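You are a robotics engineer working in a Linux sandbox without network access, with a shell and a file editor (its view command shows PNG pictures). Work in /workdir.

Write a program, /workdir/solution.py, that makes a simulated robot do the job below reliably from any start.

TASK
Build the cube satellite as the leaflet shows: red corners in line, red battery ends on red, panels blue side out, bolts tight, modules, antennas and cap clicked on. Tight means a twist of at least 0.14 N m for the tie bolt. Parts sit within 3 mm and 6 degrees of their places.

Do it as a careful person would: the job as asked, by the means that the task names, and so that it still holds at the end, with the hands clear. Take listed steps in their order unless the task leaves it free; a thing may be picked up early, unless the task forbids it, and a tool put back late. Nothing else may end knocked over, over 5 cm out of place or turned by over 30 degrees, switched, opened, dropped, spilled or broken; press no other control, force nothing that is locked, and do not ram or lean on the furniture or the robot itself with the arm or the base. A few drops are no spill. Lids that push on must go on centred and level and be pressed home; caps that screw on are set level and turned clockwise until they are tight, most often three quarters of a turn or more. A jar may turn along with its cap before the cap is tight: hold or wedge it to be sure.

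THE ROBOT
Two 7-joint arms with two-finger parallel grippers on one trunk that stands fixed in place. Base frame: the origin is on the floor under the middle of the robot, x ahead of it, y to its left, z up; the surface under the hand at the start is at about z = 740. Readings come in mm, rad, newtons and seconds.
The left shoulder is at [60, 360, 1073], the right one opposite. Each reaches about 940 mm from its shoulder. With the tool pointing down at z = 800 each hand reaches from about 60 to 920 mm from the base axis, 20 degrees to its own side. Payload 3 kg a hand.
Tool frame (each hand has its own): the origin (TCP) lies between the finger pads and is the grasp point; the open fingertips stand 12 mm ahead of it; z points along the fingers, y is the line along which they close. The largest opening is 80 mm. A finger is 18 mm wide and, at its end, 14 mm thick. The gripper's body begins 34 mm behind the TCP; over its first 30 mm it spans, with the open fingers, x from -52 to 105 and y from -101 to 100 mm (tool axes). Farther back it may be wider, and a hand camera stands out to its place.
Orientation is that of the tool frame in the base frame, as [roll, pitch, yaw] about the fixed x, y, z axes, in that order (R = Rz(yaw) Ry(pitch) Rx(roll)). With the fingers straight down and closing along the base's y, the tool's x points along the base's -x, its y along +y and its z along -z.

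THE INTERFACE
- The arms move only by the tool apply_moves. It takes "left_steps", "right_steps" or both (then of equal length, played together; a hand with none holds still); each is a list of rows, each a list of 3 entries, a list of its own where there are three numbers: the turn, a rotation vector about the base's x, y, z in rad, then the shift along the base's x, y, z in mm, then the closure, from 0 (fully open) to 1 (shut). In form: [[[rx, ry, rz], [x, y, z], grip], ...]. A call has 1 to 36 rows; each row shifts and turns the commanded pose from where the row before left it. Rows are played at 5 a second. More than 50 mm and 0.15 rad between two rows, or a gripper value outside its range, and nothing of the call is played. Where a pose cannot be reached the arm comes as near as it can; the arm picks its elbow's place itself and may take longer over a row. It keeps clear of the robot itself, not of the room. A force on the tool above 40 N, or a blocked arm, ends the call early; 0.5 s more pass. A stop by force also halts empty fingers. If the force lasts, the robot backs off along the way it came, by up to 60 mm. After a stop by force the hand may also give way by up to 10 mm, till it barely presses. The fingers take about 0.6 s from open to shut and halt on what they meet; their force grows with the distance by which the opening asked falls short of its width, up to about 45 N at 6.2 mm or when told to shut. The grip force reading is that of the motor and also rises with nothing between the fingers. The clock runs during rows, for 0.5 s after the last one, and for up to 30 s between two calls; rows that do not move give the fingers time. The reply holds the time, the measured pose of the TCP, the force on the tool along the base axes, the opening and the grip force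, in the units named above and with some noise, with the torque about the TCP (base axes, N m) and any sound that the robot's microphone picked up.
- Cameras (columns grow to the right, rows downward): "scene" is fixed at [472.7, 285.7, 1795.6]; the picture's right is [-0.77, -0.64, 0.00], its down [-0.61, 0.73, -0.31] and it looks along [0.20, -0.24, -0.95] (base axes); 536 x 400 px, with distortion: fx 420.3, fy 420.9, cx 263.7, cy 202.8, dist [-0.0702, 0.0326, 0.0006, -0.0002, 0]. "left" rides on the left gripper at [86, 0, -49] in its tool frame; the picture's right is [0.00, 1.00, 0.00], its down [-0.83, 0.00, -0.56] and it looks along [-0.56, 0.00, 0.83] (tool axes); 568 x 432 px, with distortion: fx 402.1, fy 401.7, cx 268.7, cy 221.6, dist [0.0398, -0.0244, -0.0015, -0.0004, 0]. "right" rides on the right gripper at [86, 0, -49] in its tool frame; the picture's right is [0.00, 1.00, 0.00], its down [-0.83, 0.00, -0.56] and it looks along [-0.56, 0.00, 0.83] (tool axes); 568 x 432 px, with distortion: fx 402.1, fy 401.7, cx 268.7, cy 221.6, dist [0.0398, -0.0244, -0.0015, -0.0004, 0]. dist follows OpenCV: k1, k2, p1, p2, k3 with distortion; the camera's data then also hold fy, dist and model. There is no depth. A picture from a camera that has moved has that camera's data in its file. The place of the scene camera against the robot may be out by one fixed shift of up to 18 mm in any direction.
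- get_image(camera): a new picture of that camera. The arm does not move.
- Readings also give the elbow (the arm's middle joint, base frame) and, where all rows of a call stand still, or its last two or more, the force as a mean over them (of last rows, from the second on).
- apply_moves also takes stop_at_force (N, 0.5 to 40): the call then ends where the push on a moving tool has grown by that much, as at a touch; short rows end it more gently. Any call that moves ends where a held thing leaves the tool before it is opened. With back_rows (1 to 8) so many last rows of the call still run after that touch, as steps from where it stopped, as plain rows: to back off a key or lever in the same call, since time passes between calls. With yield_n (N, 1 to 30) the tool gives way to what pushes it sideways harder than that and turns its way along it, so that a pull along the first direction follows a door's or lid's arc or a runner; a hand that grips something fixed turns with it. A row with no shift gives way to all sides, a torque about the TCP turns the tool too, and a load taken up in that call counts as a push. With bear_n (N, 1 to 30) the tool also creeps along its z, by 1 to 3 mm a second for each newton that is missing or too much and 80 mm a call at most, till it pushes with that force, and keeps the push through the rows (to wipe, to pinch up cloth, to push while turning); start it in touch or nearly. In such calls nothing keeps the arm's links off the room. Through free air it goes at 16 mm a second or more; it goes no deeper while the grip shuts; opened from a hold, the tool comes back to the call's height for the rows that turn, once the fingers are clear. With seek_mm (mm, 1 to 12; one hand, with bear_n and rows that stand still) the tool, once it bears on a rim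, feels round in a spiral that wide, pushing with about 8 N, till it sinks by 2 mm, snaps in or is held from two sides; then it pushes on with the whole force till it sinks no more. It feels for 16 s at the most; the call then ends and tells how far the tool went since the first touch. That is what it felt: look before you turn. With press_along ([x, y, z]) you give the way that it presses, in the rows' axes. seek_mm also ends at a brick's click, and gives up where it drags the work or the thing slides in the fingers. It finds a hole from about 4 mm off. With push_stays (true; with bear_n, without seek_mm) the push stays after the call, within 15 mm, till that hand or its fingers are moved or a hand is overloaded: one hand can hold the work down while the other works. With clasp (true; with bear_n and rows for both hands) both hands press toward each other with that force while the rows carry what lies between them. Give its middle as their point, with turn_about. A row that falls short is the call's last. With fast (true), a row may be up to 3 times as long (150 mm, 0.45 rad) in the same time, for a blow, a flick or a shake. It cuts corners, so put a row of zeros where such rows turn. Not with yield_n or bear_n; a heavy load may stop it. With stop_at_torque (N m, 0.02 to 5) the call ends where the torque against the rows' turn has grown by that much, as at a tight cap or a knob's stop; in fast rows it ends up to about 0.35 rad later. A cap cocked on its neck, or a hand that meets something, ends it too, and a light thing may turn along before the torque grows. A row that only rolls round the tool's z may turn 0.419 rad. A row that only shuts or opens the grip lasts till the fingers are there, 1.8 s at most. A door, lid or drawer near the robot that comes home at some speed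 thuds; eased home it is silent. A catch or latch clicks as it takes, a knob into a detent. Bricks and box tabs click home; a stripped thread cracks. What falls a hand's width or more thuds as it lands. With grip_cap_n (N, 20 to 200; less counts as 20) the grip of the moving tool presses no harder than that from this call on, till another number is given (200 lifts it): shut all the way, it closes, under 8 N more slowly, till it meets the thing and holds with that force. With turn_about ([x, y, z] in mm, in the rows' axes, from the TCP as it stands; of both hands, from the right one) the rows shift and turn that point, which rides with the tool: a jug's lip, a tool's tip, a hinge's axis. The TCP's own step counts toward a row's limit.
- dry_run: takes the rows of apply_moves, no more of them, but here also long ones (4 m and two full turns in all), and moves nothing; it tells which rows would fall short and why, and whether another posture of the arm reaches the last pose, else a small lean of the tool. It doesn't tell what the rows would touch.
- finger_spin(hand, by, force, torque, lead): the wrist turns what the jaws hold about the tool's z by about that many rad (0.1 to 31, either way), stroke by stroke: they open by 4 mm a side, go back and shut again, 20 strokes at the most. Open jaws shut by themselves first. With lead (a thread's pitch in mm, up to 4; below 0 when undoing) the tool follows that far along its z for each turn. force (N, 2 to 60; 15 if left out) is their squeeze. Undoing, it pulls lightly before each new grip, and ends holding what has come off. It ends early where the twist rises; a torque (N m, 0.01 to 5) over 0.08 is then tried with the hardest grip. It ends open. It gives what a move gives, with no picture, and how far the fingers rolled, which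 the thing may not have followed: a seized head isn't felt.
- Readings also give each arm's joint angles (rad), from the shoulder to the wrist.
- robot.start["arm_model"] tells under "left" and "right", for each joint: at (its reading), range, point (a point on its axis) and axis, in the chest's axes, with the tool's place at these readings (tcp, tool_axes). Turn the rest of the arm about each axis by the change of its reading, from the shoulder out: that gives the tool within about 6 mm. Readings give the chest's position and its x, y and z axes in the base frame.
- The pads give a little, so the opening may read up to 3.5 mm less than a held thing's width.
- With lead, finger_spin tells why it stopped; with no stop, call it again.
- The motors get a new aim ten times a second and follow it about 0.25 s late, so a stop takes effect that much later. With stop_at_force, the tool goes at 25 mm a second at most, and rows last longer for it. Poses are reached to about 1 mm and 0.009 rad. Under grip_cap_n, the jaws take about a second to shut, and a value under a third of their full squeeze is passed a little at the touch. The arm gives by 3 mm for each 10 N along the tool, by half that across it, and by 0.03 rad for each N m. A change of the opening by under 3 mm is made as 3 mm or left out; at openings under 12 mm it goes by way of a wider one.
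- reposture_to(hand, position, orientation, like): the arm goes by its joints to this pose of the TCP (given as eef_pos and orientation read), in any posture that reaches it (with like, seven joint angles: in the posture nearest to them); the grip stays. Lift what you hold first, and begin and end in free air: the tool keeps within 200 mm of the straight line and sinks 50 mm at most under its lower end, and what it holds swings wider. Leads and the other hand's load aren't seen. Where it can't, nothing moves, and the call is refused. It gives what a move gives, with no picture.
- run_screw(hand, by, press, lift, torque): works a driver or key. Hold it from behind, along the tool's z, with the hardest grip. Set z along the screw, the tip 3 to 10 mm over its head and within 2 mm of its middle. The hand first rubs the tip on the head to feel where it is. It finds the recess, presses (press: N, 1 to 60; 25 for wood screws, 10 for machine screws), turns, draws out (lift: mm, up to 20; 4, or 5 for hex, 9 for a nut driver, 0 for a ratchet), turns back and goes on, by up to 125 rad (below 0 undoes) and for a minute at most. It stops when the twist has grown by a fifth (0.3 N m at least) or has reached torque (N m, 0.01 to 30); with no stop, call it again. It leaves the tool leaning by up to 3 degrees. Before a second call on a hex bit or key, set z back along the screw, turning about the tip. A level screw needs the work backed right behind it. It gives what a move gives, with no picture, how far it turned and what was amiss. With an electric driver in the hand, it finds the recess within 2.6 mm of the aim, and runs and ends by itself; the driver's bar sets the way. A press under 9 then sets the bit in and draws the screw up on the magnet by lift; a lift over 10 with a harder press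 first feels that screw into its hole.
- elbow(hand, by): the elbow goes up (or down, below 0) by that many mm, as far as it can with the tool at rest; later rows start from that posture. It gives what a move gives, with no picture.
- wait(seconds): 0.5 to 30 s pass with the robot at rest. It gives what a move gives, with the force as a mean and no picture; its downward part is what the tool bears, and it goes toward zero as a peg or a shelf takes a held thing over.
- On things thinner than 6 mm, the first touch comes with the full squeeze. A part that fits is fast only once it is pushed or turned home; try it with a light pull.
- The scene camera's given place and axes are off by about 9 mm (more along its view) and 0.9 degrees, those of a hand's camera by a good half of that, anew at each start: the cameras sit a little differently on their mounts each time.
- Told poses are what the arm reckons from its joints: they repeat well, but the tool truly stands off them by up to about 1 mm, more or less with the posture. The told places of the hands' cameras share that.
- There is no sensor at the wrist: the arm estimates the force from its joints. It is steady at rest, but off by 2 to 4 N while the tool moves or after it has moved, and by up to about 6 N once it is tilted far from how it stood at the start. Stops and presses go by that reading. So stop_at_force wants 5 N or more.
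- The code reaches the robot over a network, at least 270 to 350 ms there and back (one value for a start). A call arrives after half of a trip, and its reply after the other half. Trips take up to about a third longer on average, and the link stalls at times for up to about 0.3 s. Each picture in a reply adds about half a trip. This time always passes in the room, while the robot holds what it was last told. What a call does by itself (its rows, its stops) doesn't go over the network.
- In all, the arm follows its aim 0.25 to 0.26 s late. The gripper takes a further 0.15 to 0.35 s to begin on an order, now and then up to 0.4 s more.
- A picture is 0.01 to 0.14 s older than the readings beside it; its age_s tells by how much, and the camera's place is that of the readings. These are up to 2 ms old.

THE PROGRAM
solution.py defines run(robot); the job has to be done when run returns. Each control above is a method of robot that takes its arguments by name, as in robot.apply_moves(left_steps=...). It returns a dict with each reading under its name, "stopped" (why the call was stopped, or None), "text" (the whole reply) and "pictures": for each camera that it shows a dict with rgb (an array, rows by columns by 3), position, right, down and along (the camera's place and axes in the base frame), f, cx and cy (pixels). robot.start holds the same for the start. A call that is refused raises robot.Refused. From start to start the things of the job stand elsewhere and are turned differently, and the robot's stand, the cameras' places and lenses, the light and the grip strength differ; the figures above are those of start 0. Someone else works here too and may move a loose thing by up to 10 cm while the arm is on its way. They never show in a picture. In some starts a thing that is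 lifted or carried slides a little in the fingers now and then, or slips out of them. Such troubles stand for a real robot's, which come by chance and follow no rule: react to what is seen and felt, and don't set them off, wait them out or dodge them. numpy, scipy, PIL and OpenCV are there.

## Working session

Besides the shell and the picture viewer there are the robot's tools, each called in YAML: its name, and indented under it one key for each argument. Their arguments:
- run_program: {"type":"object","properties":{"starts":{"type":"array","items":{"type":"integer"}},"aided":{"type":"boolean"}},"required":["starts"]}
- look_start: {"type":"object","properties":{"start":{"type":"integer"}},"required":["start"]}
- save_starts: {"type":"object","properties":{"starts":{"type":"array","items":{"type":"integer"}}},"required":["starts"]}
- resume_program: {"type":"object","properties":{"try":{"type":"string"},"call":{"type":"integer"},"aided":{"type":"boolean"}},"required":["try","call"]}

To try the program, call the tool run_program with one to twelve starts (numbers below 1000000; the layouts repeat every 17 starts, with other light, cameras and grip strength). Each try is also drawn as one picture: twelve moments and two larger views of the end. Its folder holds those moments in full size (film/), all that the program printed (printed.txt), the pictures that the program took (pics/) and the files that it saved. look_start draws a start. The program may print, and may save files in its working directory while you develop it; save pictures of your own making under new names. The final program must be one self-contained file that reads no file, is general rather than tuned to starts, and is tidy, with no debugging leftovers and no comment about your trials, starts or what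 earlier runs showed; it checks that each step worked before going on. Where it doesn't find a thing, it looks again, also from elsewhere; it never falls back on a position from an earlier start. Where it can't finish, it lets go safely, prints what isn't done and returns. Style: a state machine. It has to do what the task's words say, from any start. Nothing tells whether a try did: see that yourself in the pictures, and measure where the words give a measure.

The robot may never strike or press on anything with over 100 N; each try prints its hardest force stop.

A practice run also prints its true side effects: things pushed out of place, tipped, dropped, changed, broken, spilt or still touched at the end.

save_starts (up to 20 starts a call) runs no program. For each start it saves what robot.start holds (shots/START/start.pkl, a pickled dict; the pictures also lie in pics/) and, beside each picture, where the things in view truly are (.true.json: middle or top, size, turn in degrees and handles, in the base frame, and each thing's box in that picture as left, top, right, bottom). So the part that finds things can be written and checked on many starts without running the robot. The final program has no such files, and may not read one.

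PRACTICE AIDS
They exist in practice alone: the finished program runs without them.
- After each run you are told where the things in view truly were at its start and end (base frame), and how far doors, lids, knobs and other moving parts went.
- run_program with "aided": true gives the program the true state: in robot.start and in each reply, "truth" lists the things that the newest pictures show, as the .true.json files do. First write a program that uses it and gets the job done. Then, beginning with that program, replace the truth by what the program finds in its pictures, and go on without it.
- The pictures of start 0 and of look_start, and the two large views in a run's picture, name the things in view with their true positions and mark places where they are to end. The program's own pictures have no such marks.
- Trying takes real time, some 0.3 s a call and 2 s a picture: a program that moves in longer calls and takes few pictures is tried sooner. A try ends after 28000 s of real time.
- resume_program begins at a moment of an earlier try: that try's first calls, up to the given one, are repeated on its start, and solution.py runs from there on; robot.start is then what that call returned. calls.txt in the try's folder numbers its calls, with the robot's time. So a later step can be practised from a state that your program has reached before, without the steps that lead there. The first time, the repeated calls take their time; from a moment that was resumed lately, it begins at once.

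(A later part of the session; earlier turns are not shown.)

run_program:
  starts: [40,41,48,49,52,53,54,55,56,57]
  aided: true

```text
start 40: the program ran to its end; ended at 1580 s after 632 calls; force stops 0; side effects: none; picture: runs/037_start40/film.png
truly, at the start (base frame, mm): yellow battery deck middle [648.0, 261.0, 757.0], turned -115.0 degrees; green computer deck middle [645.0, 460.0, 757.0], turned -102.0 degrees; blue radio deck middle [804.0, 275.0, 757.0], turned -105.0 degrees; top plate middle [802.0, 457.0, 751.0], turned -112.0 degrees; battery cell middle [609.0, -70.0, 755.0], turned -90.0 degrees; battery cell middle [651.0, -70.0, 755.0], turned -90.0 degrees; solar panel middle [820.0, -124.0, 785.0], turned -90.0 degrees; solar panel middle [820.0, -216.0, 785.0], turned -90.0 degrees; solar panel middle [868.0, -124.0, 785.0], turned -90.0 degrees; solar panel middle [870.0, -216.0, 785.0], turned -90.0 degrees; orange plug in module middle [618.0, -161.0, 750.0], turned -110.0 degrees; purple plug in module middle [668.0, -262.0, 750.0], turned -78.0 degrees; tie bolt middle [730.0, -50.0, 800.0], turned -90.0 degrees; tie bolt middle [730.0, -94.0, 800.0], turned -90.0 degrees; tie bolt middle [730.0, -138.0, 800.0], turned -90.0 degrees; tie bolt middle [730.0, -182.0, 800.0], turned -90.0 degrees
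truly, at the end (base frame, mm): blue radio deck middle [771.0, 100.0, 835.0], turned -90.0 degrees; top plate middle [771.0, 100.0, 857.0], turned -90.0 degrees; tie bolt middle [813.0, 143.0, 817.0], turned 90.0 degrees; tie bolt middle [813.0, 57.0, 817.0], turned -45.0 degrees; whip antenna middle [808.0, 100.0, 890.0], turned 135.0 degrees; lens cap middle [771.0, 100.0, 864.0], turned 52.0 degrees
The satellite is built.
t1580 rt3607 blocked None | mishaps {'green deck:forced': 1, 'blue deck:the blue deck is not where it was': 1, 'panel:forced': 1, 'cap:forced': 1}

start 41: the program ran to its end; ended at 387 s after 220 calls; force stops 1, the hardest at 40 N; side effects: none; picture: runs/037_start41/film.png
truly, at the start (base frame, mm): yellow battery deck middle [660.0, 297.0, 757.0], turned -66.0 degrees; green computer deck middle [673.0, 433.0, 757.0], turned -91.0 degrees; blue radio deck middle [871.0, 262.0, 757.0], turned -83.0 degrees; top plate middle [852.0, 421.0, 751.0], turned -113.0 degrees; battery cell middle [609.0, -70.0, 755.0], turned -90.0 degrees; battery cell middle [652.0, -66.0, 755.0], turned -90.0 degrees; solar panel middle [820.0, -124.0, 785.0], turned -90.0 degrees; solar panel middle [820.0, -216.0, 785.0], turned -90.0 degrees; solar panel middle [868.0, -124.0, 785.0], turned -90.0 degrees; solar panel middle [870.0, -216.0, 785.0], turned -90.0 degrees; orange plug in module middle [644.0, -184.0, 750.0], turned -90.0 degrees; purple plug in module middle [600.0, -232.0, 750.0], turned -111.0 degrees; tie bolt middle [730.0, -50.0, 800.0], turned -90.0 degrees; tie bolt middle [730.0, -94.0, 800.0], turned -90.0 degrees; tie bolt middle [730.0, -138.0, 800.0], turned -90.0 degrees; tie bolt middle [730.0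, -182.0, 800.0], turned -90.0 degrees
truly, at the end (base frame, mm): yellow battery deck middle [639.0, 269.0, 757.0], turned 0.0 degrees; green computer deck middle [673.0, 433.0, 757.0], turned -91.0 degrees; blue radio deck middle [871.0, 262.0, 757.0], turned -83.0 degrees; top plate middle [852.0, 421.0, 751.0], turned -113.0 degrees; battery cell middle [609.0, -70.0, 755.0], turned -90.0 degrees; battery cell middle [652.0, -66.0, 755.0], turned -90.0 degrees; solar panel middle [820.0, -124.0, 785.0], turned -90.0 degrees; solar panel middle [820.0, -216.0, 785.0], turned -90.0 degrees; solar panel middle [868.0, -124.0, 785.0], turned -90.0 degrees; solar panel middle [870.0, -216.0, 785.0], turned -90.0 degrees; orange plug in module middle [644.0, -184.0, 750.0], turned -90.0 degrees; purple plug in module middle [600.0, -232.0, 750.0], turned -111.0 degrees; tie bolt middle [730.0, -50.0, 800.0], turned -90.0 degrees; tie bolt middle [730.0, -94.0, 800.0], turned -90.0 degrees; tie bolt middle [730.0, -138.0, 800.0], turned -90.0 degrees; tie bolt middle [730.0, -182.0, 800.0], turned -90.0 degrees
Stopped: the hand did not arrive
CRASH        ^^^^^^^^^
  File "solution.py", line 1057, in pose
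    return self.host.pose @ self.seat if self.host else self.seat
           ~~~~~~~~~~~~~~~^~~~~~~~~~~
ValueError: matmul: Input operand 0 does not have enough dimensions (has 0, gufunc core with signature (n?,k),(k,m?)->(n?,m?) requires 1)

t387 rt814 blocked {'yellow': 42} | mishaps {'yellow deck:the hand did not arrive': 12, 'yellow deck:stopped in row 2 (left hand): the force on th': 1, 'SKIPPED yellow deck': 1}

start 48: the program ran to its end; ended at 1266 s after 569 calls; force stops 0; side effects: none; picture: runs/037_start48/film.png
truly, at the start (base frame, mm): yellow battery deck middle [666.0, 258.0, 757.0], turned -85.0 degrees; green computer deck middle [631.0, 471.0, 757.0], turned -106.0 degrees; blue radio deck middle [819.0, 249.0, 757.0], turned -99.0 degrees; top plate middle [801.0, 480.0, 751.0], turned -55.0 degrees; battery cell middle [609.0, -70.0, 755.0], turned -90.0 degrees; battery cell middle [651.0, -70.0, 755.0], turned -90.0 degrees; solar panel middle [820.0, -124.0, 785.0], turned -90.0 degrees; solar panel middle [820.0, -216.0, 785.0], turned -90.0 degrees; solar panel middle [868.0, -124.0, 785.0], turned -90.0 degrees; solar panel middle [870.0, -216.0, 785.0], turned -90.0 degrees; orange plug in module middle [677.0, -211.0, 750.0], turned -80.0 degrees; purple plug in module middle [581.0, -225.0, 750.0], turned -78.0 degrees; tie bolt middle [730.0, -50.0, 800.0], turned -90.0 degrees; tie bolt middle [730.0, -94.0, 800.0], turned -90.0 degrees; tie bolt middle [730.0, -138.0, 800.0], turned -90.0 degrees; tie bolt middle [730.0, -182.0, 800.0], turned -90.0 degrees
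truly, at the end (base frame, mm): yellow battery deck middle [770.0, 100.0, 779.0], turned -90.0 degrees; green computer deck middle [770.0, 100.0, 807.0], turned -90.0 degrees; blue radio deck middle [770.0, 100.0, 835.0], turned -90.0 degrees; top plate middle [770.0, 100.0, 857.0], turned -90.0 degrees; solar panel middle [770.0, 53.0, 803.0], turned 0.0 degrees; solar panel middle [724.0, 100.0, 803.0], turned -90.0 degrees; tie bolt middle [813.0, 143.0, 817.0], turned 90.0 degrees; tie bolt middle [813.0, 57.0, 817.0], turned -75.0 degrees; tie bolt middle [727.0, 57.0, 817.0], turned -20.0 degrees; tie bolt middle [727.0, 143.0, 817.0], turned 120.0 degrees; whip antenna middle [807.0, 100.0, 890.0], turned 150.0 degrees; whip antenna middle [733.0, 100.0, 890.0], turned 12.0 degrees; lens cap middle [770.0, 100.0, 864.0], turned -62.0 degrees
The satellite is built.
t1266 rt2375 blocked {'orange': 2, 'purple': 2, 'antenna': 2} | mishaps {'bolt:forced': 1, 'antenna:forced': 1}

start 49: the program ran to its end; ended at 3477 s after 1193 calls; force stops 4, the hardest at 52 N; side effects: cs bolt2 on the floor; picture: runs/037_start49/film.png
truly, at the start (base frame, mm): yellow battery deck middle [647.0, 253.0, 757.0], turned -91.0 degrees; green computer deck middle [712.0, 468.0, 757.0], turned -114.0 degrees; blue radio deck middle [772.0, 287.0, 757.0], turned -90.0 degrees; top plate middle [935.0, 420.0, 751.0], turned -106.0 degrees; battery cell middle [609.0, -70.0, 755.0], turned -90.0 degrees; battery cell middle [651.0, -70.0, 755.0], turned -90.0 degrees; solar panel middle [820.0, -124.0, 785.0], turned -90.0 degrees; solar panel middle [820.0, -216.0, 785.0], turned -90.0 degrees; solar panel middle [868.0, -124.0, 785.0], turned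 -90.0 degrees; solar panel middle [870.0, -216.0, 785.0], turned -90.0 degrees; orange plug in module middle [650.0, -180.0, 750.0], turned -107.0 degrees; purple plug in module middle [613.0, -145.0, 750.0], turned -94.0 degrees; tie bolt middle [730.0, -50.0, 800.0], turned -90.0 degrees; tie bolt middle [730.0, -94.0, 800.0], turned -90.0 degrees; tie bolt middle [730.0, -138.0, 800.0], turned -90.0 degrees; tie bolt middle [730.0, -182.0, 800.0], turned -90.0 degrees
truly, at the end (base frame, mm): yellow battery deck middle [606.0, 264.0, 757.0], turned -129.0 degrees; green computer deck middle [605.0, 264.0, 785.0], turned -129.0 degrees; blue radio deck middle [605.0, 264.0, 813.0], turned -129.0 degrees; top plate middle [605.0, 264.0, 835.0], turned -129.0 degrees; solar panel middle [642.0, 235.0, 781.0], turned 51.0 degrees; solar panel middle [576.0, 228.0, 781.0], turned -39.0 degrees; tie bolt middle [666.0, 271.0, 796.0], turned 36.0 degrees; tie bolt middle [612.0, 204.0, 796.0], turned -113.0 degrees; tie bolt middle [258.0, -110.0, 7.0], turned -59.0 degrees; tie bolt middle [706.0, 56.0, 754.0], turned -161.0 degrees; whip antenna middle [733.0, 100.0, 799.0], turned 120.0 degrees; whip antenna middle [609.0, 245.0, 839.0], turned 82.0 degrees; lens cap middle [605.0, 264.0, 842.0], turned 136.0 degrees
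Stopped: no grip takes the bolt to its place
Stopped: no grip takes the bolt to its place
Stopped: the fingers met something above the antenna
Stopped: no grip takes the antenna to its place
The satellite is built.
t3477 rt6307 blocked {'orange': 2, 'antenna': 1} | mishaps {'cell:forced': 1, 'cell:stopped in row 13 (left hand): the held thing': 1, 'top plate:stopped in row 8 (left hand): the held thing ': 1, 'bolt:forced': 1, 'bolt:stopped in row 5 (right hand): the held thing': 1, 'bolt:no grip takes the bolt to its place': 8, 'SKIPPED bolt': 2, 'antenna:the antenna is not in sight': 2, 'antenna:stopped in row 10 (left hand): the force on t': 1, 'antenna:stopped in row 4 (left hand): the force on th': 3, 'antenna:the fingers met something above the antenna': 4, 'antenna:the antenna is not where it was': 4, 'SKIPPED antenna': 2, 'antenna:no grip takes the antenna to its place': 3}

start 52: the program ran to its end; ended at 1604 s after 643 calls; force stops 0; side effects: none; picture: runs/037_start52/film.png
truly, at the start (base frame, mm): yellow battery deck middle [636.0, 279.0, 757.0], turned -73.0 degrees; green computer deck middle [681.0, 480.0, 757.0], turned -121.0 degrees; blue radio deck middle [779.0, 287.0, 757.0], turned -112.0 degrees; top plate middle [837.0, 447.0, 751.0], turned -87.0 degrees; battery cell middle [609.0, -70.0, 755.0], turned -90.0 degrees; battery cell middle [651.0, -70.0, 755.0], turned -90.0 degrees; solar panel middle [820.0, -124.0, 785.0], turned -90.0 degrees; solar panel middle [820.0, -216.0, 785.0], turned -90.0 degrees; solar panel middle [868.0, -124.0, 785.0], turned -90.0 degrees; solar panel middle [870.0, -216.0, 785.0], turned -90.0 degrees; orange plug in module middle [663.0, -137.0, 750.0], turned -62.0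 degrees; purple plug in module middle [643.0, -191.0, 750.0], turned -75.0 degrees; tie bolt middle [730.0, -50.0, 800.0], turned -90.0 degrees; tie bolt middle [730.0, -94.0, 800.0], turned -90.0 degrees; tie bolt middle [730.0, -138.0, 800.0], turned -90.0 degrees; tie bolt middle [730.0, -182.0, 800.0], turned -90.0 degrees
truly, at the end (base frame, mm): yellow battery deck middle [770.0, 100.0, 779.0], turned -90.0 degrees; green computer deck middle [770.0, 99.0, 807.0], turned -90.0 degrees; blue radio deck middle [770.0, 99.0, 835.0], turned -90.0 degrees; top plate middle [771.0, 100.0, 857.0], turned -90.0 degrees; solar panel middle [770.0, 53.0, 803.0], turned 0.0 degrees; solar panel middle [723.0, 99.0, 803.0], turned -90.0 degrees; tie bolt middle [813.0, 143.0, 817.0], turned 90.0 degrees; tie bolt middle [813.0, 57.0, 817.0], turned -45.0 degrees; tie bolt middle [727.0, 143.0, 817.0], turned 120.0 degrees; tie bolt middle [727.0, 57.0, 817.0], turned 121.0 degrees; whip antenna middle [734.0, 100.0, 890.0], turned -56.0 degrees; whip antenna middle [808.0, 100.0, 890.0], turned 135.0 degrees; lens cap middle [771.0, 100.0, 864.0], turned -174.0 degrees
The satellite is built.
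t1603 rt3040 blocked {'purple': 1, 'panel': 10} | mishaps {'panel:forced': 2, 'cap:forced': 1, 'antenna:forced': 1}

start 53: the program ran to its end; ended at 1358 s after 582 calls; force stops 0; side effects: none; picture: runs/037_start53/film.png
truly, at the start (base frame, mm): yellow battery deck middle [657.0, 238.0, 757.0], turned -68.0 degrees; green computer deck middle [641.0, 462.0, 757.0], turned -70.0 degrees; blue radio deck middle [835.0, 269.0, 757.0], turned -102.0 degrees; top plate middle [798.0, 426.0, 751.0], turned -73.0 degrees; battery cell middle [609.0, -70.0, 755.0], turned -90.0 degrees; battery cell middle [651.0, -70.0, 755.0], turned -90.0 degrees; solar panel middle [820.0, -124.0, 785.0], turned -90.0 degrees; solar panel middle [820.0, -216.0, 785.0], turned -90.0 degrees; solar panel middle [868.0, -124.0, 785.0], turned -90.0 degrees; solar panel middle [870.0, -216.0, 785.0], turned -90.0 degrees; orange plug in module middle [666.0, -190.0, 750.0], turned -108.0 degrees; purple plug in module middle [568.0, -153.0, 750.0], turned -85.0 degrees; tie bolt middle [730.0, -50.0, 800.0], turned -90.0 degrees; tie bolt middle [730.0, -94.0, 800.0], turned -90.0 degrees; tie bolt middle [730.0, -138.0, 800.0], turned -90.0 degrees; tie bolt middle [730.0, -182.0, 800.0], turned -90.0 degrees
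truly, at the end (base frame, mm): yellow battery deck middle [770.0, 100.0, 779.0], turned -90.0 degrees; green computer deck middle [770.0, 100.0, 807.0], turned -90.0 degrees; blue radio deck middle [770.0, 100.0, 835.0], turned -90.0 degrees; top plate middle [769.0, 100.0, 857.0], turned -90.0 degrees; solar panel middle [770.0, 146.0, 803.0], turned -180.0 degrees; solar panel middle [724.0, 100.0, 803.0], turned -90.0 degrees; tie bolt middle [813.0, 143.0, 817.0], turned 90.0 degrees; tie bolt middle [813.0, 57.0, 817.0], turned 68.0 degrees; tie bolt middle [727.0, 57.0, 817.0], turned 60.0 degrees; tie bolt middle [727.0, 143.0, 817.0], turned 120.0 degrees; whip antenna middle [732.0, 100.0, 890.0], turned -11.0 degrees; whip antenna middle [806.0, 100.0, 890.0], turned 135.0 degrees; lens cap middle [769.0, 100.0, 864.0], turned -69.0 degrees
The satellite is built.
t1358 rt2609 blocked {'purple': 1, 'cap': 1} | mishaps {'panel:forced': 1, 'bolt:forced': 1, 'antenna:stopped in row 23 (right hand): the held thin': 1}

start 54: the program ran to its end; ended at 3897 s after 1371 calls; force stops 2, the hardest at 40 N; side effects: cs bolt3 on the floor; cs whip0 on the floor; picture: runs/037_start54/film.png
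truly, at the start (base frame, mm): yellow battery deck middle [619.0, 250.0, 757.0], turned -80.0 degrees; green computer deck middle [643.0, 448.0, 757.0], turned -103.0 degrees; blue radio deck middle [807.0, 290.0, 757.0], turned -111.0 degrees; top plate middle [801.0, 467.0, 751.0], turned -106.0 degrees; battery cell middle [609.0, -70.0, 755.0], turned -90.0 degrees; battery cell middle [651.0, -69.0, 755.0], turned -92.0 degrees; solar panel middle [820.0, -124.0, 785.0], turned -90.0 degrees; solar panel middle [820.0, -216.0, 785.0], turned -90.0 degrees; solar panel middle [868.0, -124.0, 785.0], turned -90.0 degrees; solar panel middle [870.0, -216.0, 785.0], turned -90.0 degrees; orange plug in module middle [654.0, -171.0, 750.0], turned -62.0 degrees; purple plug in module middle [598.0, -179.0, 750.0], turned -87.0 degrees; tie bolt middle [730.0, -50.0, 800.0], turned -90.0 degrees; tie bolt middle [730.0, -94.0, 800.0], turned -90.0 degrees; tie bolt middle [730.0, -138.0, 800.0], turned -90.0 degrees; tie bolt middle [730.0, -182.0, 800.0], turned -90.0 degrees
truly, at the end (base frame, mm): yellow battery deck middle [770.0, 100.0, 779.0], turned -90.0 degrees; green computer deck middle [770.0, 100.0, 807.0], turned -90.0 degrees; blue radio deck middle [770.0, 100.0, 835.0], turned -90.0 degrees; top plate middle [771.0, 100.0, 857.0], turned -90.0 degrees; solar panel middle [770.0, 53.0, 803.0], turned 0.0 degrees; solar panel middle [724.0, 100.0, 803.0], turned -90.0 degrees; tie bolt middle [813.0, 143.0, 817.0], turned 75.0 degrees; tie bolt middle [813.0, 57.0, 817.0], turned -176.0 degrees; tie bolt middle [727.0, 143.0, 817.0], turned 152.0 degrees; whip antenna middle [808.0, 100.0, 890.0], turned 135.0 degrees; lens cap middle [771.0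, 100.0, 864.0], turned -89.0 degrees
Stopped: no grip takes the bolt to its place
Stopped: the antenna is not in sight
The satellite is built.
t3897 rt7027 blocked {'green': 33, 'panel': 12} | mishaps {'green deck:the green deck does not go in': 1, 'orange module:stopped in row 2 (left hand): the force on th': 1, 'bolt:forced': 3, 'bolt:the bolt is not where it was': 6, 'bolt:no grip takes the bolt to its place': 2, 'bolt:the fingers missed the bolt': 1, 'SKIPPED bolt': 1, 'cap:stopped in row 23 (right hand): the held thin': 1, 'antenna:forced': 1, 'antenna:the antenna is not in sight': 4, 'SKIPPED antenna': 1}

start 55: the program ran to its end; ended at 1514 s after 649 calls; force stops 0; side effects: none; picture: runs/037_start55/film.png
truly, at the start (base frame, mm): yellow battery deck middle [618.0, 199.0, 757.0], turned -93.0 degrees; green computer deck middle [642.0, 414.0, 757.0], turned -129.0 degrees; blue radio deck middle [822.0, 287.0, 757.0], turned -108.0 degrees; top plate middle [797.0, 463.0, 751.0], turned -102.0 degrees; battery cell middle [609.0, -70.0, 755.0], turned -90.0 degrees; battery cell middle [651.0, -70.0, 755.0], turned -90.0 degrees; solar panel middle [820.0, -124.0, 785.0], turned -90.0 degrees; solar panel middle [820.0, -216.0, 785.0], turned -90.0 degrees; solar panel middle [868.0, -124.0, 785.0], turned -90.0 degrees; solar panel middle [870.0, -216.0, 785.0], turned -90.0 degrees; orange plug in module middle [644.0, -181.0, 750.0], turned -102.0 degrees; purple plug in module middle [577.0, -258.0, 750.0], turned -77.0 degrees; tie bolt middle [730.0, -50.0, 800.0], turned -90.0 degrees; tie bolt middle [730.0, -94.0, 800.0], turned -90.0 degrees; tie bolt middle [730.0, -138.0, 800.0], turned -90.0 degrees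; tie bolt middle [730.0, -182.0, 800.0], turned -90.0 degrees
truly, at the end (base frame, mm): yellow battery deck middle [770.0, 100.0, 779.0], turned -90.0 degrees; green computer deck middle [770.0, 100.0, 807.0], turned -90.0 degrees; blue radio deck middle [770.0, 100.0, 835.0], turned -90.0 degrees; top plate middle [771.0, 100.0, 857.0], turned -90.0 degrees; solar panel middle [724.0, 100.0, 803.0], turned 90.0 degrees; tie bolt middle [813.0, 143.0, 817.0], turned 75.0 degrees; tie bolt middle [813.0, 57.0, 817.0], turned -75.0 degrees; tie bolt middle [727.0, 143.0, 817.0], turned 120.0 degrees; tie bolt middle [727.0, 57.0, 817.0], turned 60.0 degrees; whip antenna middle [734.0, 100.0, 890.0], turned 103.0 degrees; whip antenna middle [808.0, 100.0, 890.0], turned 135.0 degrees; lens cap middle [771.0, 100.0, 864.0], turned 52.0 degrees
The satellite is built.
t1514 rt2698 blocked None | mishaps {'cell:stopped in row 13 (left hand): the held thing': 1, 'cell:stopped in row 4 (left hand): the held thing ': 1, 'panel:forced': 1, 'cap:forced': 1, 'antenna:stopped in row 24 (right hand): the held thin': 1}

start 56: the program ran to its end; ended at 1312 s after 560 calls; force stops 0; side effects: none; picture: runs/037_start56/film.png
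truly, at the start (base frame, mm): yellow battery deck middle [623.0, 253.0, 757.0], turned -91.0 degrees; green computer deck middle [632.0, 434.0, 757.0], turned -118.0 degrees; blue radio deck middle [750.0, 274.0, 757.0], turned -92.0 degrees; top plate middle [792.0, 446.0, 751.0], turned -89.0 degrees; battery cell middle [609.0, -70.0, 755.0], turned -90.0 degrees; battery cell middle [651.0, -70.0, 755.0], turned -90.0 degrees; solar panel middle [820.0, -124.0, 785.0], turned -90.0 degrees; solar panel middle [820.0, -216.0, 785.0], turned -90.0 degrees; solar panel middle [868.0, -124.0, 785.0], turned -90.0 degrees; solar panel middle [870.0, -216.0, 785.0], turned -90.0 degrees; orange plug in module middle [685.0, -216.0, 750.0], turned -101.0 degrees; purple plug in module middle [656.0, -147.0, 750.0], turned -118.0 degrees; tie bolt middle [730.0, -50.0, 800.0], turned -90.0 degrees; tie bolt middle [730.0, -94.0, 800.0], turned -90.0 degrees; tie bolt middle [730.0, -138.0, 800.0], turned -90.0 degrees; tie bolt middle [730.0, -182.0, 800.0], turned -90.0 degrees
truly, at the end (base frame, mm): yellow battery deck middle [770.0, 100.0, 779.0], turned -90.0 degrees; green computer deck middle [770.0, 100.0, 807.0], turned -90.0 degrees; blue radio deck middle [770.0, 100.0, 835.0], turned -90.0 degrees; top plate middle [770.0, 100.0, 857.0], turned -90.0 degrees; solar panel middle [771.0, 146.0, 803.0], turned -180.0 degrees; solar panel middle [724.0, 100.0, 803.0], turned 90.0 degrees; tie bolt middle [813.0, 57.0, 817.0], turned 14.0 degrees; tie bolt middle [813.0, 143.0, 817.0], turned -14.0 degrees; tie bolt middle [727.0, 143.0, 817.0], turned 120.0 degrees; tie bolt middle [727.0, 57.0, 817.0], turned 60.0 degrees; whip antenna middle [733.0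, 100.0, 890.0], turned 120.0 degrees; whip antenna middle [807.0, 100.0, 890.0], turned 134.0 degrees; lens cap middle [770.0, 100.0, 864.0], turned -174.0 degrees
The satellite is built.
t1312 rt2349 blocked {'purple': 1} | mishaps {'panel:forced': 1, 'bolt:forced': 1}

start 57: the program ran to its end; ended at 1445 s after 596 calls; force stops 0; side effects: none; picture: runs/037_start57/film.png
truly, at the start (base frame, mm): yellow battery deck middle [648.0, 261.0, 757.0], turned -115.0 degrees; green computer deck middle [645.0, 460.0, 757.0], turned -102.0 degrees; blue radio deck middle [804.0, 275.0, 757.0], turned -105.0 degrees; top plate middle [802.0, 457.0, 751.0], turned -112.0 degrees; battery cell middle [609.0, -70.0, 755.0], turned -90.0 degrees; battery cell middle [651.0, -70.0, 755.0], turned -90.0 degrees; solar panel middle [820.0, -124.0, 785.0], turned -90.0 degrees; solar panel middle [820.0, -216.0, 785.0], turned -90.0 degrees; solar panel middle [868.0, -124.0, 785.0], turned -90.0 degrees; solar panel middle [870.0, -216.0, 785.0], turned -90.0 degrees; orange plug in module middle [618.0, -161.0, 750.0], turned -110.0 degrees; purple plug in module middle [668.0, -262.0, 750.0], turned -78.0 degrees; tie bolt middle [730.0, -50.0, 800.0], turned -90.0 degrees; tie bolt middle [730.0, -94.0, 800.0], turned -90.0 degrees; tie bolt middle [730.0, -138.0, 800.0], turned -90.0 degrees; tie bolt middle [730.0, -182.0, 800.0], turned -90.0 degrees
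truly, at the end (base frame, mm): yellow battery deck middle [770.0, 100.0, 779.0], turned -90.0 degrees; green computer deck middle [770.0, 100.0, 807.0], turned -90.0 degrees; blue radio deck middle [770.0, 100.0, 835.0], turned -90.0 degrees; top plate middle [771.0, 100.0, 857.0], turned -90.0 degrees; solar panel middle [770.0, 53.0, 803.0], turned 0.0 degrees; solar panel middle [724.0, 100.0, 803.0], turned -90.0 degrees; tie bolt middle [813.0, 143.0, 817.0], turned 169.0 degrees; tie bolt middle [813.0, 57.0, 817.0], turned -75.0 degrees; tie bolt middle [727.0, 143.0, 817.0], turned 120.0 degrees; tie bolt middle [727.0, 57.0, 817.0], turned 60.0 degrees; whip antenna middle [734.0, 100.0, 890.0], turned 103.0 degrees; whip antenna middle [808.0, 100.0, 890.0], turned 135.0 degrees; lens cap middle [771.0, 100.0, 864.0], turned 132.0 degrees
The satellite is built.
t1444 rt2676 blocked None | mishaps {'panel:forced': 1, 'panel:the hand did not arrive': 1, 'bolt:forced': 1, 'bolt:the fingers missed the bolt': 1, 'antenna:forced': 1}
```

```bash
cd /workdir; grep -v '^      #' runs/037_start41/out.txt | head -90 | cut -c1-210
```

```text
FIND_JIG t0 cpu2 rt1 tries 0 
    [0] search jig (766.1 94.3 767.5 y-0.6 t0.4) e0.91 c0.61 n416 1.2s
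CALIBRATE t0 cpu3 rt5 tries 0 
    [1] search jig (769.7 94.4 773.1 y-0.4 t0.6) e0.96 c0.70 n350 0.8s
    [1] search jig (596.4 306.6 748.5 y-159.3 t0.7) e0.38 c0.29 n116 0.8s
    [3] search jig (763.8 94.7 770.1 y-0.2 t0.6) e0.85 c0.65 n448 1.1s
    [3] search jig (1089.6 1.5 763.7 y-95.2 t1.0) e0.39 c0.32 n367 1.1s
    [5] search jig (765.0 96.8 771.2 y-0.5 t0.8) e0.86 c0.72 n407 0.4s
    [7] search jig (766.1 96.7 770.5 y-0.5 t0.5) e0.90 c0.69 n366 0.5s
    [9] search jig (763.7 103.3 769.9 y-0.5 t0.4) e0.94 c0.65 n447 0.6s
    [9] search jig (1023.1 -217.4 752.0 y-148.2 t0.9) e0.42 c0.30 n365 0.6s
    [11] search jig (767.4 103.2 772.6 y-0.3 t0.3) e0.92 c0.65 n356 0.3s
    [13] track None (-0.1 0.4 -0.8 y-0.0 t0.0) e0.61 c0.98 n94 d[-0.1  0.4 -0.8] 0.1s
    [14] track None (-0.2 0.5 -0.7 y-0.0 t0.0) e0.61 c0.98 n95 d[-0.2  0.5 -0.7] 0.1s
    [15] search jig (636.6 368.3 758.0 y91.1 t2.5) e0.47 c0.27 n193 0.5s
    [15] search jig (745.5 305.6 744.7 y77.9 t0.7) e0.39 c0.31 n381 0.5s
    [16] search jig (774.2 99.3 754.2 y-0.5 t0.3) e0.94 c0.58 n448 0.4s
    [18] search jig (774.4 98.4 754.4 y-0.9 t0.6) e0.90 c0.67 n391 0.4s
    [20] search jig (775.4 94.5 754.5 y-1.0 t0.5) e0.96 c0.73 n407 1.3s
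    [20] search jig (1057.2 44.2 759.4 y87.1 t0.6) e0.48 c0.18 n373 1.3s
    [22] search jig (775.7 95.6 754.4 y-0.7 t0.4) e0.95 c0.69 n407 0.7s
    [22] search jig (1066.4 -19.2 759.4 y-94.7 t3.4) e0.40 c0.34 n386 0.7s
    [24] search jig (773.2 102.6 754.5 y-0.6 t0.1) e0.97 c0.75 n388 0.8s
    [24] search jig (747.6 289.7 753.8 y77.6 t1.8) e0.36 c0.28 n382 0.8s
    [26] track None (0.4 -1.3 -0.5 y0.1 t0.1) e0.81 c0.99 n210 d[ 0.4 -1.3 -0.5] 0.1s
    [27] track None (0.3 -1.3 -0.4 y0.1 t0.2) e0.85 c0.99 n210 d[ 0.3 -1.3 -0.4] 0.1s
  mount left [-4.75  1.48 10.06] [-2.34  4.95 -4.16] jig (769.3 99.1 762.0 y-0.0 t0.0) bias [0.   0.   0.07]
  mount right [ 2.04  0.94 -8.5 ] [ 4.06  6.7  -4.95] jig (769.3 99.1 762.0 y-0.0 t0.0) bias [-1.14  0.69  0.14]
SURVEY t55 cpu12 rt102 tries 0 
    [28] search cradle+ (629.9 -70.0 739.8 y0.3 t90.0) e0.70 c0.82 n290 0.6s
    [28] search cradle+ (629.8 -70.0 739.9 y0.3 t90.1) e0.69 c0.82 n290 0.6s
    [33] search bolt block+ (729.5 -116.8 739.9 y179.9 t0.1) e0.89 c0.97 n332 2.0s
    [33] search bolt block+ (729.5 -116.8 740.0 y179.9 t0.1) e0.89 c0.97 n332 2.0s
    [42] search antenna stand+ (729.4 -266.4 740.0 y179.7 t0.0) e0.87 c0.86 n179 1.6s
    [42] search antenna stand+ (729.4 -266.4 740.0 y179.7 t0.1) e0.87 c0.84 n179 1.6s
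    [47] search panel rack+ (774.2 -169.6 739.9 y174.1 t0.1) e0.42 c0.50 n216 1.6s
    [47] search panel rack+ (760.6 -169.1 740.0 y171.7 t0.0) e0.39 c0.50 n253 1.6s
    [52] search orange module (642.9 -184.0 740.0 y0.4 t0.1) e1.00 c1.00 n113 0.2s
    [53] search purple module (598.6 -232.1 740.0 y159.2 t0.1) e0.98 c0.80 n113 0.4s
    [54] search cap (633.5 -309.8 740.1 y123.7 t0.0) e0.89 c0.97 n70 0.8s
    [54] search cap (647.9 -89.7 739.9 y144.0 t0.0) e0.72 c0.03 n47 0.8s
    [60] search panel rack+ (843.1 -171.9 740.1 y-0.8 t0.2) e0.68 c1.00 n641 1.4s
    [60] search panel rack+ (843.2 -171.7 739.9 y-0.5 t0.1) e0.68 c1.00 n641 1.4s
    [63] search blue deck (906.7 -186.5 740.0 y95.4 t0.2) e0.37 c0.11 n435 0.4s
    [64] search top plate (990.5 -136.2 740.0 y-90.1 t0.1) e0.46 c0.82 n61 0.2s
    [65] search panel rack+ (842.6 -170.6 739.9 y0.4 t0.1) e0.74 c1.00 n1031 2.5s
    [65] search panel rack+ (842.5 -170.6 740.0 y0.1 t0.2) e0.74 c0.98 n1029 2.5s
    [77] search top plate (1025.3 12.0 740.0 y-77.7 t0.2) e0.49 c0.15 n326 0.7s
    [78] search yellow deck (659.8 296.9 739.8 y23.4 t0.0) e0.85 c0.82 n539 0.5s
    [80] search blue deck (869.9 260.6 740.0 y6.5 t0.0) e0.87 c0.91 n193 0.4s
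    [81] search top plate (663.8 303.5 740.0 y108.5 t0.2) e0.40 c0.62 n344 0.9s
    [81] search top plate (871.7 260.0 740.0 y4.3 t0.2) e0.67 c0.00 n102 0.9s
    [82] search yellow deck (659.8 297.0 740.0 y23.7 t0.0) e0.78 c0.91 n780 0.3s
    [83] search green deck (672.5 432.2 740.0 y-0.7 t0.0) e0.89 c0.91 n613 0.2s
    [84] search top plate (850.3 420.2 740.1 y-23.2 t0.1) e0.96 c0.70 n267 0.9s
    [84] search top plate (662.0 306.0 740.0 y113.0 t0.1) e0.37 c0.68 n293 0.9s
    [85] search top plate (850.4 420.0 740.1 y-23.0 t0.0) e0.85 c0.73 n384 0.6s
    [85] search top plate (652.1 300.9 740.1 y-156.5 t0.1) e0.83 c0.42 n77 0.6s
TAKE_STOCK t103 cpu31 rt201 tries 0 
    [86] search cradle+ (629.4 -69.6 739.9 y0.9 t90.0) e0.67 c0.79 n288 0.4s
    [86] search cradle+ (629.5 -69.9 739.8 y0.1 t90.0) e0.65 c0.82 n288 0.4s
    [87] search cradle+ (629.3 -70.4 740.0 y0.8 t90.2) e0.67 c0.87 n253 0.7s
    [87] search cradle+ (629.4 -70.5 739.9 y0.8 t90.0) e0.66 c0.87 n253 0.7s
    [92] search bolt block+ (728.7 -116.5 740.0 y0.0 t0.0) e0.88 c0.91 n338 3.6s
    [92] search bolt block+ (728.7 -116.5 740.0 y0.0 t0.1) e0.88 c0.90 n338 3.6s
    [101] search antenna stand+ (728.5 -266.2 740.0 y179.8 t0.2) e0.86 c0.92 n208 1.7s
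    [101] search antenna stand+ (728.4 -266.1 740.0 y-179.6 t0.0) e0.86 c0.91 n209 1.7s
    [106] search panel rack+ (842.5 -170.9 740.0 y0.1 t0.0) e0.79 c0.98 n1184 3.3s
    [106] search panel rack+ (842.5 -170.9 740.0 y0.2 t0.0) e0.77 c0.98 n1184 3.3s
   jig (769.3 99.1 762.0 y-0.0 t0.0)
   cradle (629.3 -70.4 740.0 y0.8 t0.2)
   bolt block (728.7 -116.5 740.0 y0.0 t0.0)
   antenna stand (728.5 -266.2 740.0 y179.8 t0.2)
   panel rack (842.5 -170.9 740.0 y0.1 t0.0)
   yellow deck (659.8 297.0 740.0 y23.7 t0.0)
   green deck (672.5 432.2 740.0 y-0.7 t0.0)
   blue deck (869.9 260.6 740.0 y6.5 t0.0)
   top plate (850.4 420.0 740.1 y-23.0 t0.0)
   orange module (642.9 -184.0 740.0 y0.4 t0.1)
   purple module (598.6 -232.1 740.0 y159.2 t0.1)
   cell (608.3 -70.8 755.0 y0.8 t90.2)
   cell (650.3 -70.2 755.1 y0.8 t90.2)
   panel (818.5 -124.9 744.1 y0.1 t0.0)
   panel (818.6 -216.9 744.1 y0.1 t0.0)
   panel (866.5 -124.8 744.0 y0.1 t0.0)
   panel (866.6 -216.8 744.0 y0.1 t0.0)
   bolt (728.7 -50.5 744.1 y0.0 t0.0)
   bolt (728.7 -94.5 744.0 y0.0 t0.0)
   bolt (728.7 -138.5 744.0 y0.0 t0.0)
   bolt (728.8 -182.5 744.0 y0.0 t0.0)
```

```bash
cd /workdir; grep -n -E '^[A-Z]|MISHAP|FORCED|plan|mount|rests|truth' runs/037_start49/out.txt | head -150 | cut -c1-210
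```

```text
1:FIND_JIG t0 cpu2 rt2 tries 0 
5:CALIBRATE t0 cpu3 rt7 tries 0 
62:  mount left [-7.47  1.12  2.1 ] [ 3.59  3.74 -6.68] jig (769.9 99.7 762.0 y-0.2 t0.0) bias [0.   0.   0.47]
63:  mount right [-3.08 -0.33  6.22] [ 8.11  3.93 -3.26] jig (769.9 99.7 762.0 y-0.2 t0.0) bias [-0.12  0.7  -0.13]
64:SURVEY t66 cpu18 rt123 tries 0 
109:TAKE_STOCK t115 cpu37 rt226 tries 0 
152:CHOOSE t141 cpu45 rt274 tries 0 
153:  plan yellow deck (647.1 252.9 739.9 y-1.0 t0.0) left cost 0.6 w 11.8 pick (647.2 252.9 758.4 y-91 l-0) put (769.9 99.7 780.5 y-90 l-0) to (769.9 99.7 762.0 y-0.2 t0.0) FINAL
154:APPROACH t141 cpu45 rt275 tries 0 yellow deck
159:  truth [647.0, 253.0, 757.0] -91.0 0 mine [647.2 252.5 756.4]
160:PICK t154 cpu45 rt290 tries 0 yellow deck
166:CARRY t162 cpu46 rt302 tries 0 yellow deck
168:ALIGN t165 cpu46 rt308 tries 0 yellow deck
175:  truth [770.0, 100.0, 792.0] -90.0 0 mine [769.8  99.8 791.8]
176:LOWER t167 cpu46 rt316 tries 0 yellow deck
181:RELEASE t173 cpu46 rt329 tries 0 yellow deck
185:CHECK t179 cpu46 rt336 tries 0.5 yellow deck
189:  rests (770.1 99.4 761.9 y-0.2 t0.0) vs seat [ 0.2 -0.3 -0.1] 0.1 fast False
190:  truth [770.0, 100.0, 779.0] -90.0 0 mine [770.1  99.4 777.9]
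192:CHOOSE t179 cpu47 rt340 tries 0.5 yellow deck
193:ACCEPT t179 cpu47 rt340 tries 0.5 yellow deck
195:CHOOSE t179 cpu47 rt340 tries 0 yellow deck
196:  plan cell (608.3 -70.1 755.0 y-0.2 t89.9) left cost 1.0 w 18 pick (608.3 -70.1 761.5 y-90 l-0) put (800.9 99.6 790.0 y-90 l-0) to (799.4 99.6 774.0 y-0.2 t90.0) FINAL
197:APPROACH t179 cpu47 rt340 tries 0 cell
202:  truth [609.0, -70.0, 755.0] -90.0 0 mine [608.7 -69.7 755.7]
203:PICK t184 cpu48 rt348 tries 0 cell
209:BRING t192 cpu48 rt358 tries 0 cell
212:CARRY t198 cpu48 rt369 tries 0 cell
215:  FORCED DROP (658.7 99.1 778.2 y-0.1 t89.7)
216:  !! MISHAP Slip forced
217:RECOVER t201 cpu48 rt374 tries 1 cell
220:CHOOSE t203 cpu48 rt376 tries 1 cell
221:LOCATE t203 cpu48 rt376 tries 1 cell
231:  rests (629.2 99.1 749.0 y-0.2 t90.0) vs seat [-170.2   -0.5  -25. ] 0.1 fast False
232:  truth [629.0, 99.0, 749.0] -90.0 0 mine [629.2  99.5 749. ]
234:CHOOSE t216 cpu50 rt400 tries 1 cell
235:  plan cell (629.2 99.1 749.0 y-0.2 t90.0) left cost 0.8 w 18 pick (629.2 99.1 755.5 y-90 l-0) put (738.9 99.8 790.0 y-90 l-0) to (740.4 99.8 774.0 y-0.2 t90.0) FINAL
236:APPROACH t216 cpu50 rt400 tries 1 cell
240:  truth [629.0, 99.0, 749.0] -90.0 0 mine [629.4  98.8 748.9]
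241:PICK t223 cpu51 rt409 tries 1 cell
247:BRING t231 cpu51 rt418 tries 1 cell
250:CARRY t234 cpu51 rt423 tries 1 cell
252:ALIGN t236 cpu51 rt427 tries 1 cell
259:  truth [739.0, 101.0, 797.0] -90.0 0 mine [738.6 100.2 797.7]
260:LOWER t238 cpu51 rt435 tries 1 cell
264:RELEASE t243 cpu51 rt441 tries 1 cell
268:CHECK t248 cpu51 rt449 tries 1.5 cell
272:  rests (740.4 99.4 774.4 y-0.3 t91.1) vs seat [ 0.1 -0.4  0.4] 1.1 fast False
273:  truth [741.0, 100.0, 774.0] -90.0 0 mine [740.5  99.7 774.4]
275:CHOOSE t248 cpu51 rt451 tries 1.5 cell
276:ACCEPT t248 cpu51 rt451 tries 1.5 cell
278:CHOOSE t248 cpu51 rt451 tries 0 cell
279:  plan cell (650.3 -70.2 755.0 y-0.2 t89.9) left cost 3.5 w 64 pick (650.3 -70.2 761.5 y-0 l-0) put (608.3 -70.1 761.5 y-0 l-0) to (608.3 -70.1 755.0 y-0.2 t89.9) RELAY
280:APPROACH t248 cpu52 rt451 tries 0 cell
285:  truth [651.0, -70.0, 755.0] -90.0 0 mine [651.5 -69.5 755.4]
286:PICK t254 cpu52 rt461 tries 0 cell
292:CARRY t262 cpu52 rt471 tries 0 cell
294:ALIGN t264 cpu52 rt475 tries 0 cell
301:  truth [608.0, -71.0, 769.0] -90.0 0 mine [608.1 -70.1 769.4]
302:LOWER t266 cpu52 rt483 tries 0 cell
307:RELEASE t272 cpu52 rt492 tries 0 cell
312:CHOOSE t277 cpu52 rt499 tries 0.5 cell
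313:  plan cell (608.3 -70.1 755.0 y-0.2 t89.9) left cost 1.0 w 18 pick (608.3 -70.1 761.5 y-90 l-0) put (800.9 99.6 790.0 y-90 l-0) to (799.4 99.6 774.0 y-0.2 t90.0) FINAL
314:APPROACH t277 cpu52 rt499 tries 0.5 cell
319:  truth [610.0, -70.0, 755.0] -90.0 0 mine [609.3 -69.4 755.7]
320:PICK t282 cpu52 rt508 tries 0.5 cell
326:BRING t290 cpu52 rt518 tries 0.5 cell
329:  !! MISHAP Slip stopped in row 13 (left hand): the held thing left the tool; the commanded pose is now the measured one
330:RECOVER t295 cpu52 rt527 tries 1.5 cell
333:CHOOSE t297 cpu52 rt529 tries 1.5 cell
334:LOCATE t297 cpu52 rt529 tries 1.5 cell
343:  rests (630.2 51.6 749.0 y-0.4 t90.0) vs seat [-169.2  -48.   -25. ] 0.3 fast False
344:  truth [631.0, 52.0, 749.0] -90.0 0 mine [630.2  52.  749. ]
346:CHOOSE t310 cpu55 rt553 tries 1.5 cell
347:  plan cell (630.2 51.6 749.0 y-0.4 t90.0) left cost 3.5 w 64 pick (630.2 51.6 755.5 y-0 l-0) put (608.3 -70.1 761.5 y-0 l-0) to (608.3 -70.1 755.0 y-0.2 t89.9) RELAY
348:APPROACH t310 cpu55 rt553 tries 1.5 cell
352:  truth [631.0, 52.0, 749.0] -90.0 0 mine [631.3  52.  748.8]
353:PICK t318 cpu56 rt564 tries 1.5 cell
359:CARRY t326 cpu56 rt574 tries 1.5 cell
361:ALIGN t328 cpu56 rt578 tries 1.5 cell
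368:  truth [608.0, -70.0, 770.0] -90.0 0 mine [608.5 -69.5 770.1]
369:LOWER t330 cpu56 rt586 tries 1.5 cell
374:RELEASE t336 cpu56 rt596 tries 1.5 cell
379:CHOOSE t342 cpu56 rt602 tries 2 cell
380:  plan cell (608.3 -70.1 755.0 y-0.2 t89.9) left cost 1.0 w 18 pick (608.3 -70.1 761.5 y-90 l-0) put (800.9 99.6 790.0 y-90 l-0) to (799.4 99.6 774.0 y-0.2 t90.0) FINAL
381:APPROACH t342 cpu56 rt602 tries 2 cell
386:  truth [608.0, -70.0, 755.0] -90.0 0 mine [608.9 -69.6 755.7]
387:PICK t346 cpu56 rt610 tries 2 cell
393:BRING t354 cpu56 rt621 tries 2 cell
396:CARRY t360 cpu56 rt631 tries 2 cell
398:ALIGN t363 cpu56 rt636 tries 2 cell
405:  truth [801.0, 99.0, 796.0] -90.0 1 mine [800.8  99.6 798.8]
406:LOWER t365 cpu57 rt644 tries 2 cell
410:RELEASE t370 cpu57 rt653 tries 2 cell
414:CHECK t374 cpu57 rt660 tries 2.5 cell
418:  rests (799.5 99.2 774.0 y-0.1 t91.0) vs seat [ 0.1 -0.4  0. ] 1.0 fast False
419:  truth [800.0, 100.0, 774.0] -90.0 23 mine [799.5  99.6 774. ]
421:CHOOSE t374 cpu57 rt664 tries 2.5 cell
422:ACCEPT t374 cpu57 rt664 tries 2.5 cell
424:CHOOSE t374 cpu57 rt664 tries 0 cell
425:  plan green deck (712.0 467.4 740.0 y-24.2 t0.1) left cost 0.4 w 20 pick (722.9 462.4 761.5 y-114 l0) put (781.9 99.7 811.5 y-90 l-0) to (769.9 99.7 790.0 y-0.2 t0.0) FINAL
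426:APPROACH t374 cpu57 rt664 tries 0 green deck
430:  truth [712.0, 468.0, 757.0] -114.0 0 mine [712.1 467.9 756.3]
431:PICK t380 cpu58 rt672 tries 0 green deck
437:CARRY t388 cpu58 rt681 tries 0 green deck
439:ALIGN t392 cpu58 rt690 tries 0 green deck
446:  truth [770.0, 100.0, 820.0] -90.0 0 mine [769.9  99.9 819.8]
447:LOWER t394 cpu59 rt697 tries 0 green deck
451:RELEASE t399 cpu59 rt710 tries 0 green deck
455:CHECK t404 cpu59 rt717 tries 0.5 green deck
459:  rests (770.3 99.8 790.1 y0.0 t0.0) vs seat [0.5 0.1 0.1] 0.2 fast False
460:  truth [770.0, 100.0, 807.0] -90.0 0 mine [770.4  99.8 806.1]
462:CHOOSE t404 cpu59 rt719 tries 0.5 green deck
463:ACCEPT t404 cpu59 rt719 tries 0.5 green deck
465:CHOOSE t404 cpu59 rt719 tries 0 green deck
466:  plan orange module (649.7 -180.4 740.0 y-16.7 t0.1) left cost 0.9 w 30 pick (648.1 -179.9 759.3 y-17 l-10) put (742.2 99.8 814.9 y-0 l-10) to (743.9 99.8 793.5 y-0.2 t0.0) FINAL
467:APPROACH t404 cpu59 rt720 tries 0 orange module
471:  truth [650.0, -180.0, 750.0] -107.0 0 mine [ 650.2 -180.1  751.6]
472:PICK t410 cpu59 rt729 tries 0 orange module
478:BRING t417 cpu59 rt738 tries 0 orange module
481:CARRY t424 cpu60 rt750 tries 0 orange module
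483:ALIGN t427 cpu60 rt754 tries 0 orange module
490:  truth [744.0, 99.0, 818.0] -90.0 0 mine [743.9  99.3 818.9]
491:LOWER t429 cpu60 rt762 tries 0 orange module
495:LOWER t434 cpu60 rt774 tries 0 orange module
500:ALIGN t439 cpu60 rt792 tries 0 orange module
507:  truth [745.0, 101.0, 818.0] -90.0 0 mine [745.2 100.7 818.8]
508:LOWER t441 cpu61 rt800 tries 0 orange module
513:RELEASE t448 cpu61 rt833 tries 0 orange module
517:CHECK t453 cpu61 rt842 tries 0.5 orange module
521:  rests (744.1 99.9 793.8 y-0.2 t0.0) vs seat [0.2 0.1 0.3] 0.0 fast True
522:  truth [745.0, 100.0, 804.0] -90.0 0 mine [744.1  99.9 804.3]
524:CHOOSE t453 cpu61 rt845 tries 0.5 orange module
525:ACCEPT t453 cpu61 rt845 tries 0.5 orange module
527:CHOOSE t453 cpu61 rt845 tries 0 orange module
528:  plan blue deck (771.6 286.7 740.0 y0.0 t0.1) left cost 0.3 w 20 pick (783.6 286.7 761.5 y-90 l0) put (781.9 99.7 839.5 y-90 l-0) to (769.9 99.7 818.0 y-0.2 t0.0) FINAL
529:APPROACH t453 cpu62 rt845 tries 0 blue deck
533:  truth [772.0, 287.0, 757.0] -90.0 0 mine [771.9 287.7 756.3]
534:PICK t459 cpu62 rt854 tries 0 blue deck
540:CARRY t467 cpu62 rt864 tries 0 blue deck
542:ALIGN t470 cpu62 rt869 tries 0 blue deck
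549:  truth [769.0, 100.0, 848.0] -90.0 0 mine [769.4  99.6 848. ]
550:LOWER t472 cpu63 rt877 tries 0 blue deck
554:RELEASE t477 cpu63 rt893 tries 0 blue deck
558:CHECK t482 cpu63 rt903 tries 0.5 blue deck
562:  rests (770.1 99.5 818.4 y-0.1 t0.0) vs seat [ 0.2 -0.2  0.4] 0.0 fast False
563:  truth [770.0, 100.0, 835.0] -90.0 0 mine [770.1  99.5 834.4]
565:CHOOSE t482 cpu63 rt905 tries 0.5 blue deck
566:ACCEPT t482 cpu63 rt905 tries 0.5 blue deck
568:CHOOSE t482 cpu63 rt905 tries 0 blue deck
```

```bash
cd /workdir; awk '/^CHOOSE/{f=1} f' runs/037_start41/out.txt | head -48 | cut -c1-230
```

```text
CHOOSE t135 cpu42 rt260 tries 0 
  plan yellow deck (659.8 297.0 740.0 y23.7 t0.0) left cost 0.5 w 11.8 pick (659.8 297.0 758.5 y-66 l-0) put (769.3 99.1 780.5 y-90 l-0) to (769.3 99.1 762.0 y-0.0 t0.0) FINAL
APPROACH t135 cpu42 rt260 tries 0 yellow deck
      #54 r n16 (635.8 -550.0 1002.7 y-0 l-0) gap 79.9 gf 0 F [0, 1, -2] q [-0.2  0.2 -0.2  1.9  0.   1.  -0.4]
      #56 l n13 (659.1 296.7 803.4 y-66 l0) gap 28.1 gf 0 F [-2, -2, 1] q [-0.   0.6  0.1  2.  -0.1  0.6 -1. ]
      #57 look l (659.1 296.7 803.4 y-66 l0)
    [115] track yellow deck (660.0 296.3 739.7 y23.6 t0.0) e0.65 c0.81 n612 d[ 0.3 -0.6 -0.3] 0.3s
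  truth [660.0, 297.0, 757.0] -66.0 0 mine [660.  296.3 755.7]
PICK t148 cpu42 rt276 tries 0 yellow deck
      #58 l n2 (659.9 296.2 795.2 y-66 l-0) gap 28.1 gf 0 F [-2, -1, 0]
      #59 l n9 f7 (659.6 296.4 758.6 y-66 l-0) gap 28.1 gf 0 F [-3, -1, 1]
      #60 l n3 (659.6 296.4 758.7 y-66 l0) gap 11.8 gf 40 F [-2, -1, 1]
      #61 l n2 (660.2 296.3 766.8 y-66 l0) gap 11.8 gf 40 F [-2, 0, -1]
  held (660.4 296.1 747.8 y23.7 t0.2) in hand [-0.24 -0.    2.98] feeler 0
CARRY t155 cpu42 rt286 tries 0 yellow deck
      #62 l n10 (769.3 98.6 802.9 y-90 l-0) gap 11.8 gf 40 F [-2, -1, 0]
ALIGN t158 cpu42 rt291 tries 0 yellow deck
      #63 look l (769.3 98.6 802.9 y-90 l-0)
      #64 l n2 (769.3 99.5 794.9 y-90 l0) gap 11.8 gf 40 F [-2, 1, -1]
      #65 look l (769.3 99.5 794.9 y-90 l0)
    [116] track yellow deck inhand d[-0.  -0.  -0.5] a[0.  0.1 0.1] e0.46 n542 0.8s
    [117] track jig (769.5 98.9 762.0 y0.0 t0.0) e0.78 c0.46 n76 d[ 0.3 -0.2  0. ] 0.1s
  held (769.3 99.4 775.4 y0.1 t0.3) in hand [-0.23 -0.02  3.45] feeler 0
  truth [770.0, 100.0, 789.0] -90.0 0 mine [769.3  99.3 791.4]
LOWER t160 cpu43 rt299 tries 0 yellow deck
      #66 l n4 (769.9 99.7 789.0 y-90 l-0) gap 11.8 gf 40 F [-2, 0, -1]
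      #67 l n8 f6 (769.9 99.3 784.5 y-90 l-0) gap 11.8 gf 40 F [-4, 1, 2] stopped in row 5 (left hand): the force on the tool changed by as much as was asked; the commanded pose now lies on the row's line, as far along as th
  lowered BLOCKED h 3.0
LOWER t164 cpu43 rt307 tries 0 yellow deck
      #68 l n3 (769.4 99.2 789.3 y-90 l-0) gap 11.8 gf 40 F [-2, 2, -1]
      #69 l n8 f6 (769.7 99.1 784.7 y-90 l-0) gap 11.8 gf 40 F [-1, 1, 1] stopped in row 6 (left hand): the force on the tool changed by as much as was asked; the commanded pose now lies on the row's line, as far along as th
      #70 l n5 (769.2 98.7 802.8 y-90 l-0) gap 11.8 gf 40 F [-3, 1, -1]
  lowered BLOCKED h 21.3
ALIGN t169 cpu43 rt316 tries 0 yellow deck
      #71 look l (769.2 98.7 802.8 y-90 l-0)
      #72 l n2 (769.7 99.8 796.1 y-90 l-0) gap 11.8 gf 40 F [-2, 2, -1]
      #73 look l (769.7 99.8 796.1 y-90 l-0)
    [118] track yellow deck inhand d[ 0.  -0.  -0.6] a[-0.1  0.2  0. ] e0.45 n546 0.8s
    [119] track jig (769.4 99.1 762.2 y0.0 t0.0) e0.72 c0.46 n76 d[0.2 0.  0.2] 0.1s
  held (769.6 99.6 776.5 y-0.2 t0.3) in hand [-0.24 -0.04  3.55] feeler 2
  truth [770.0, 100.0, 790.0] -90.0 0 mine [769.7  99.6 792.5]
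LOWER t171 cpu44 rt324 tries 0 yellow deck
      #74 l n4 (769.5 99.5 788.8 y-90 l0) gap 11.8 gf 40 F [-2, 2, 0]
      #75 l n8 f6 (769.7 99.0 784.5 y-90 l-0) gap 11.8 gf 40 F [-4, 2, 2] stopped in row 8 (left hand): the force on the tool changed by as much as was asked; the commanded pose now lies on the row's line, as far along as th
  lowered BLOCKED h 2.7
LOWER t176 cpu44 rt332 tries 0 yellow deck
      #76 l n3 (769.5 99.5 789.4 y-90 l0) gap 11.8 gf 40 F [-1, 1, -3]
      #77 l n8 f6 (769.7 99.0 784.4 y-90 l-0) gap 11.8 gf 40 F [-3, -1, -1] stopped in row 6 (left hand): the force on the tool changed by as much as was asked; the commanded pose now lies on the row's line, as far along as th
```

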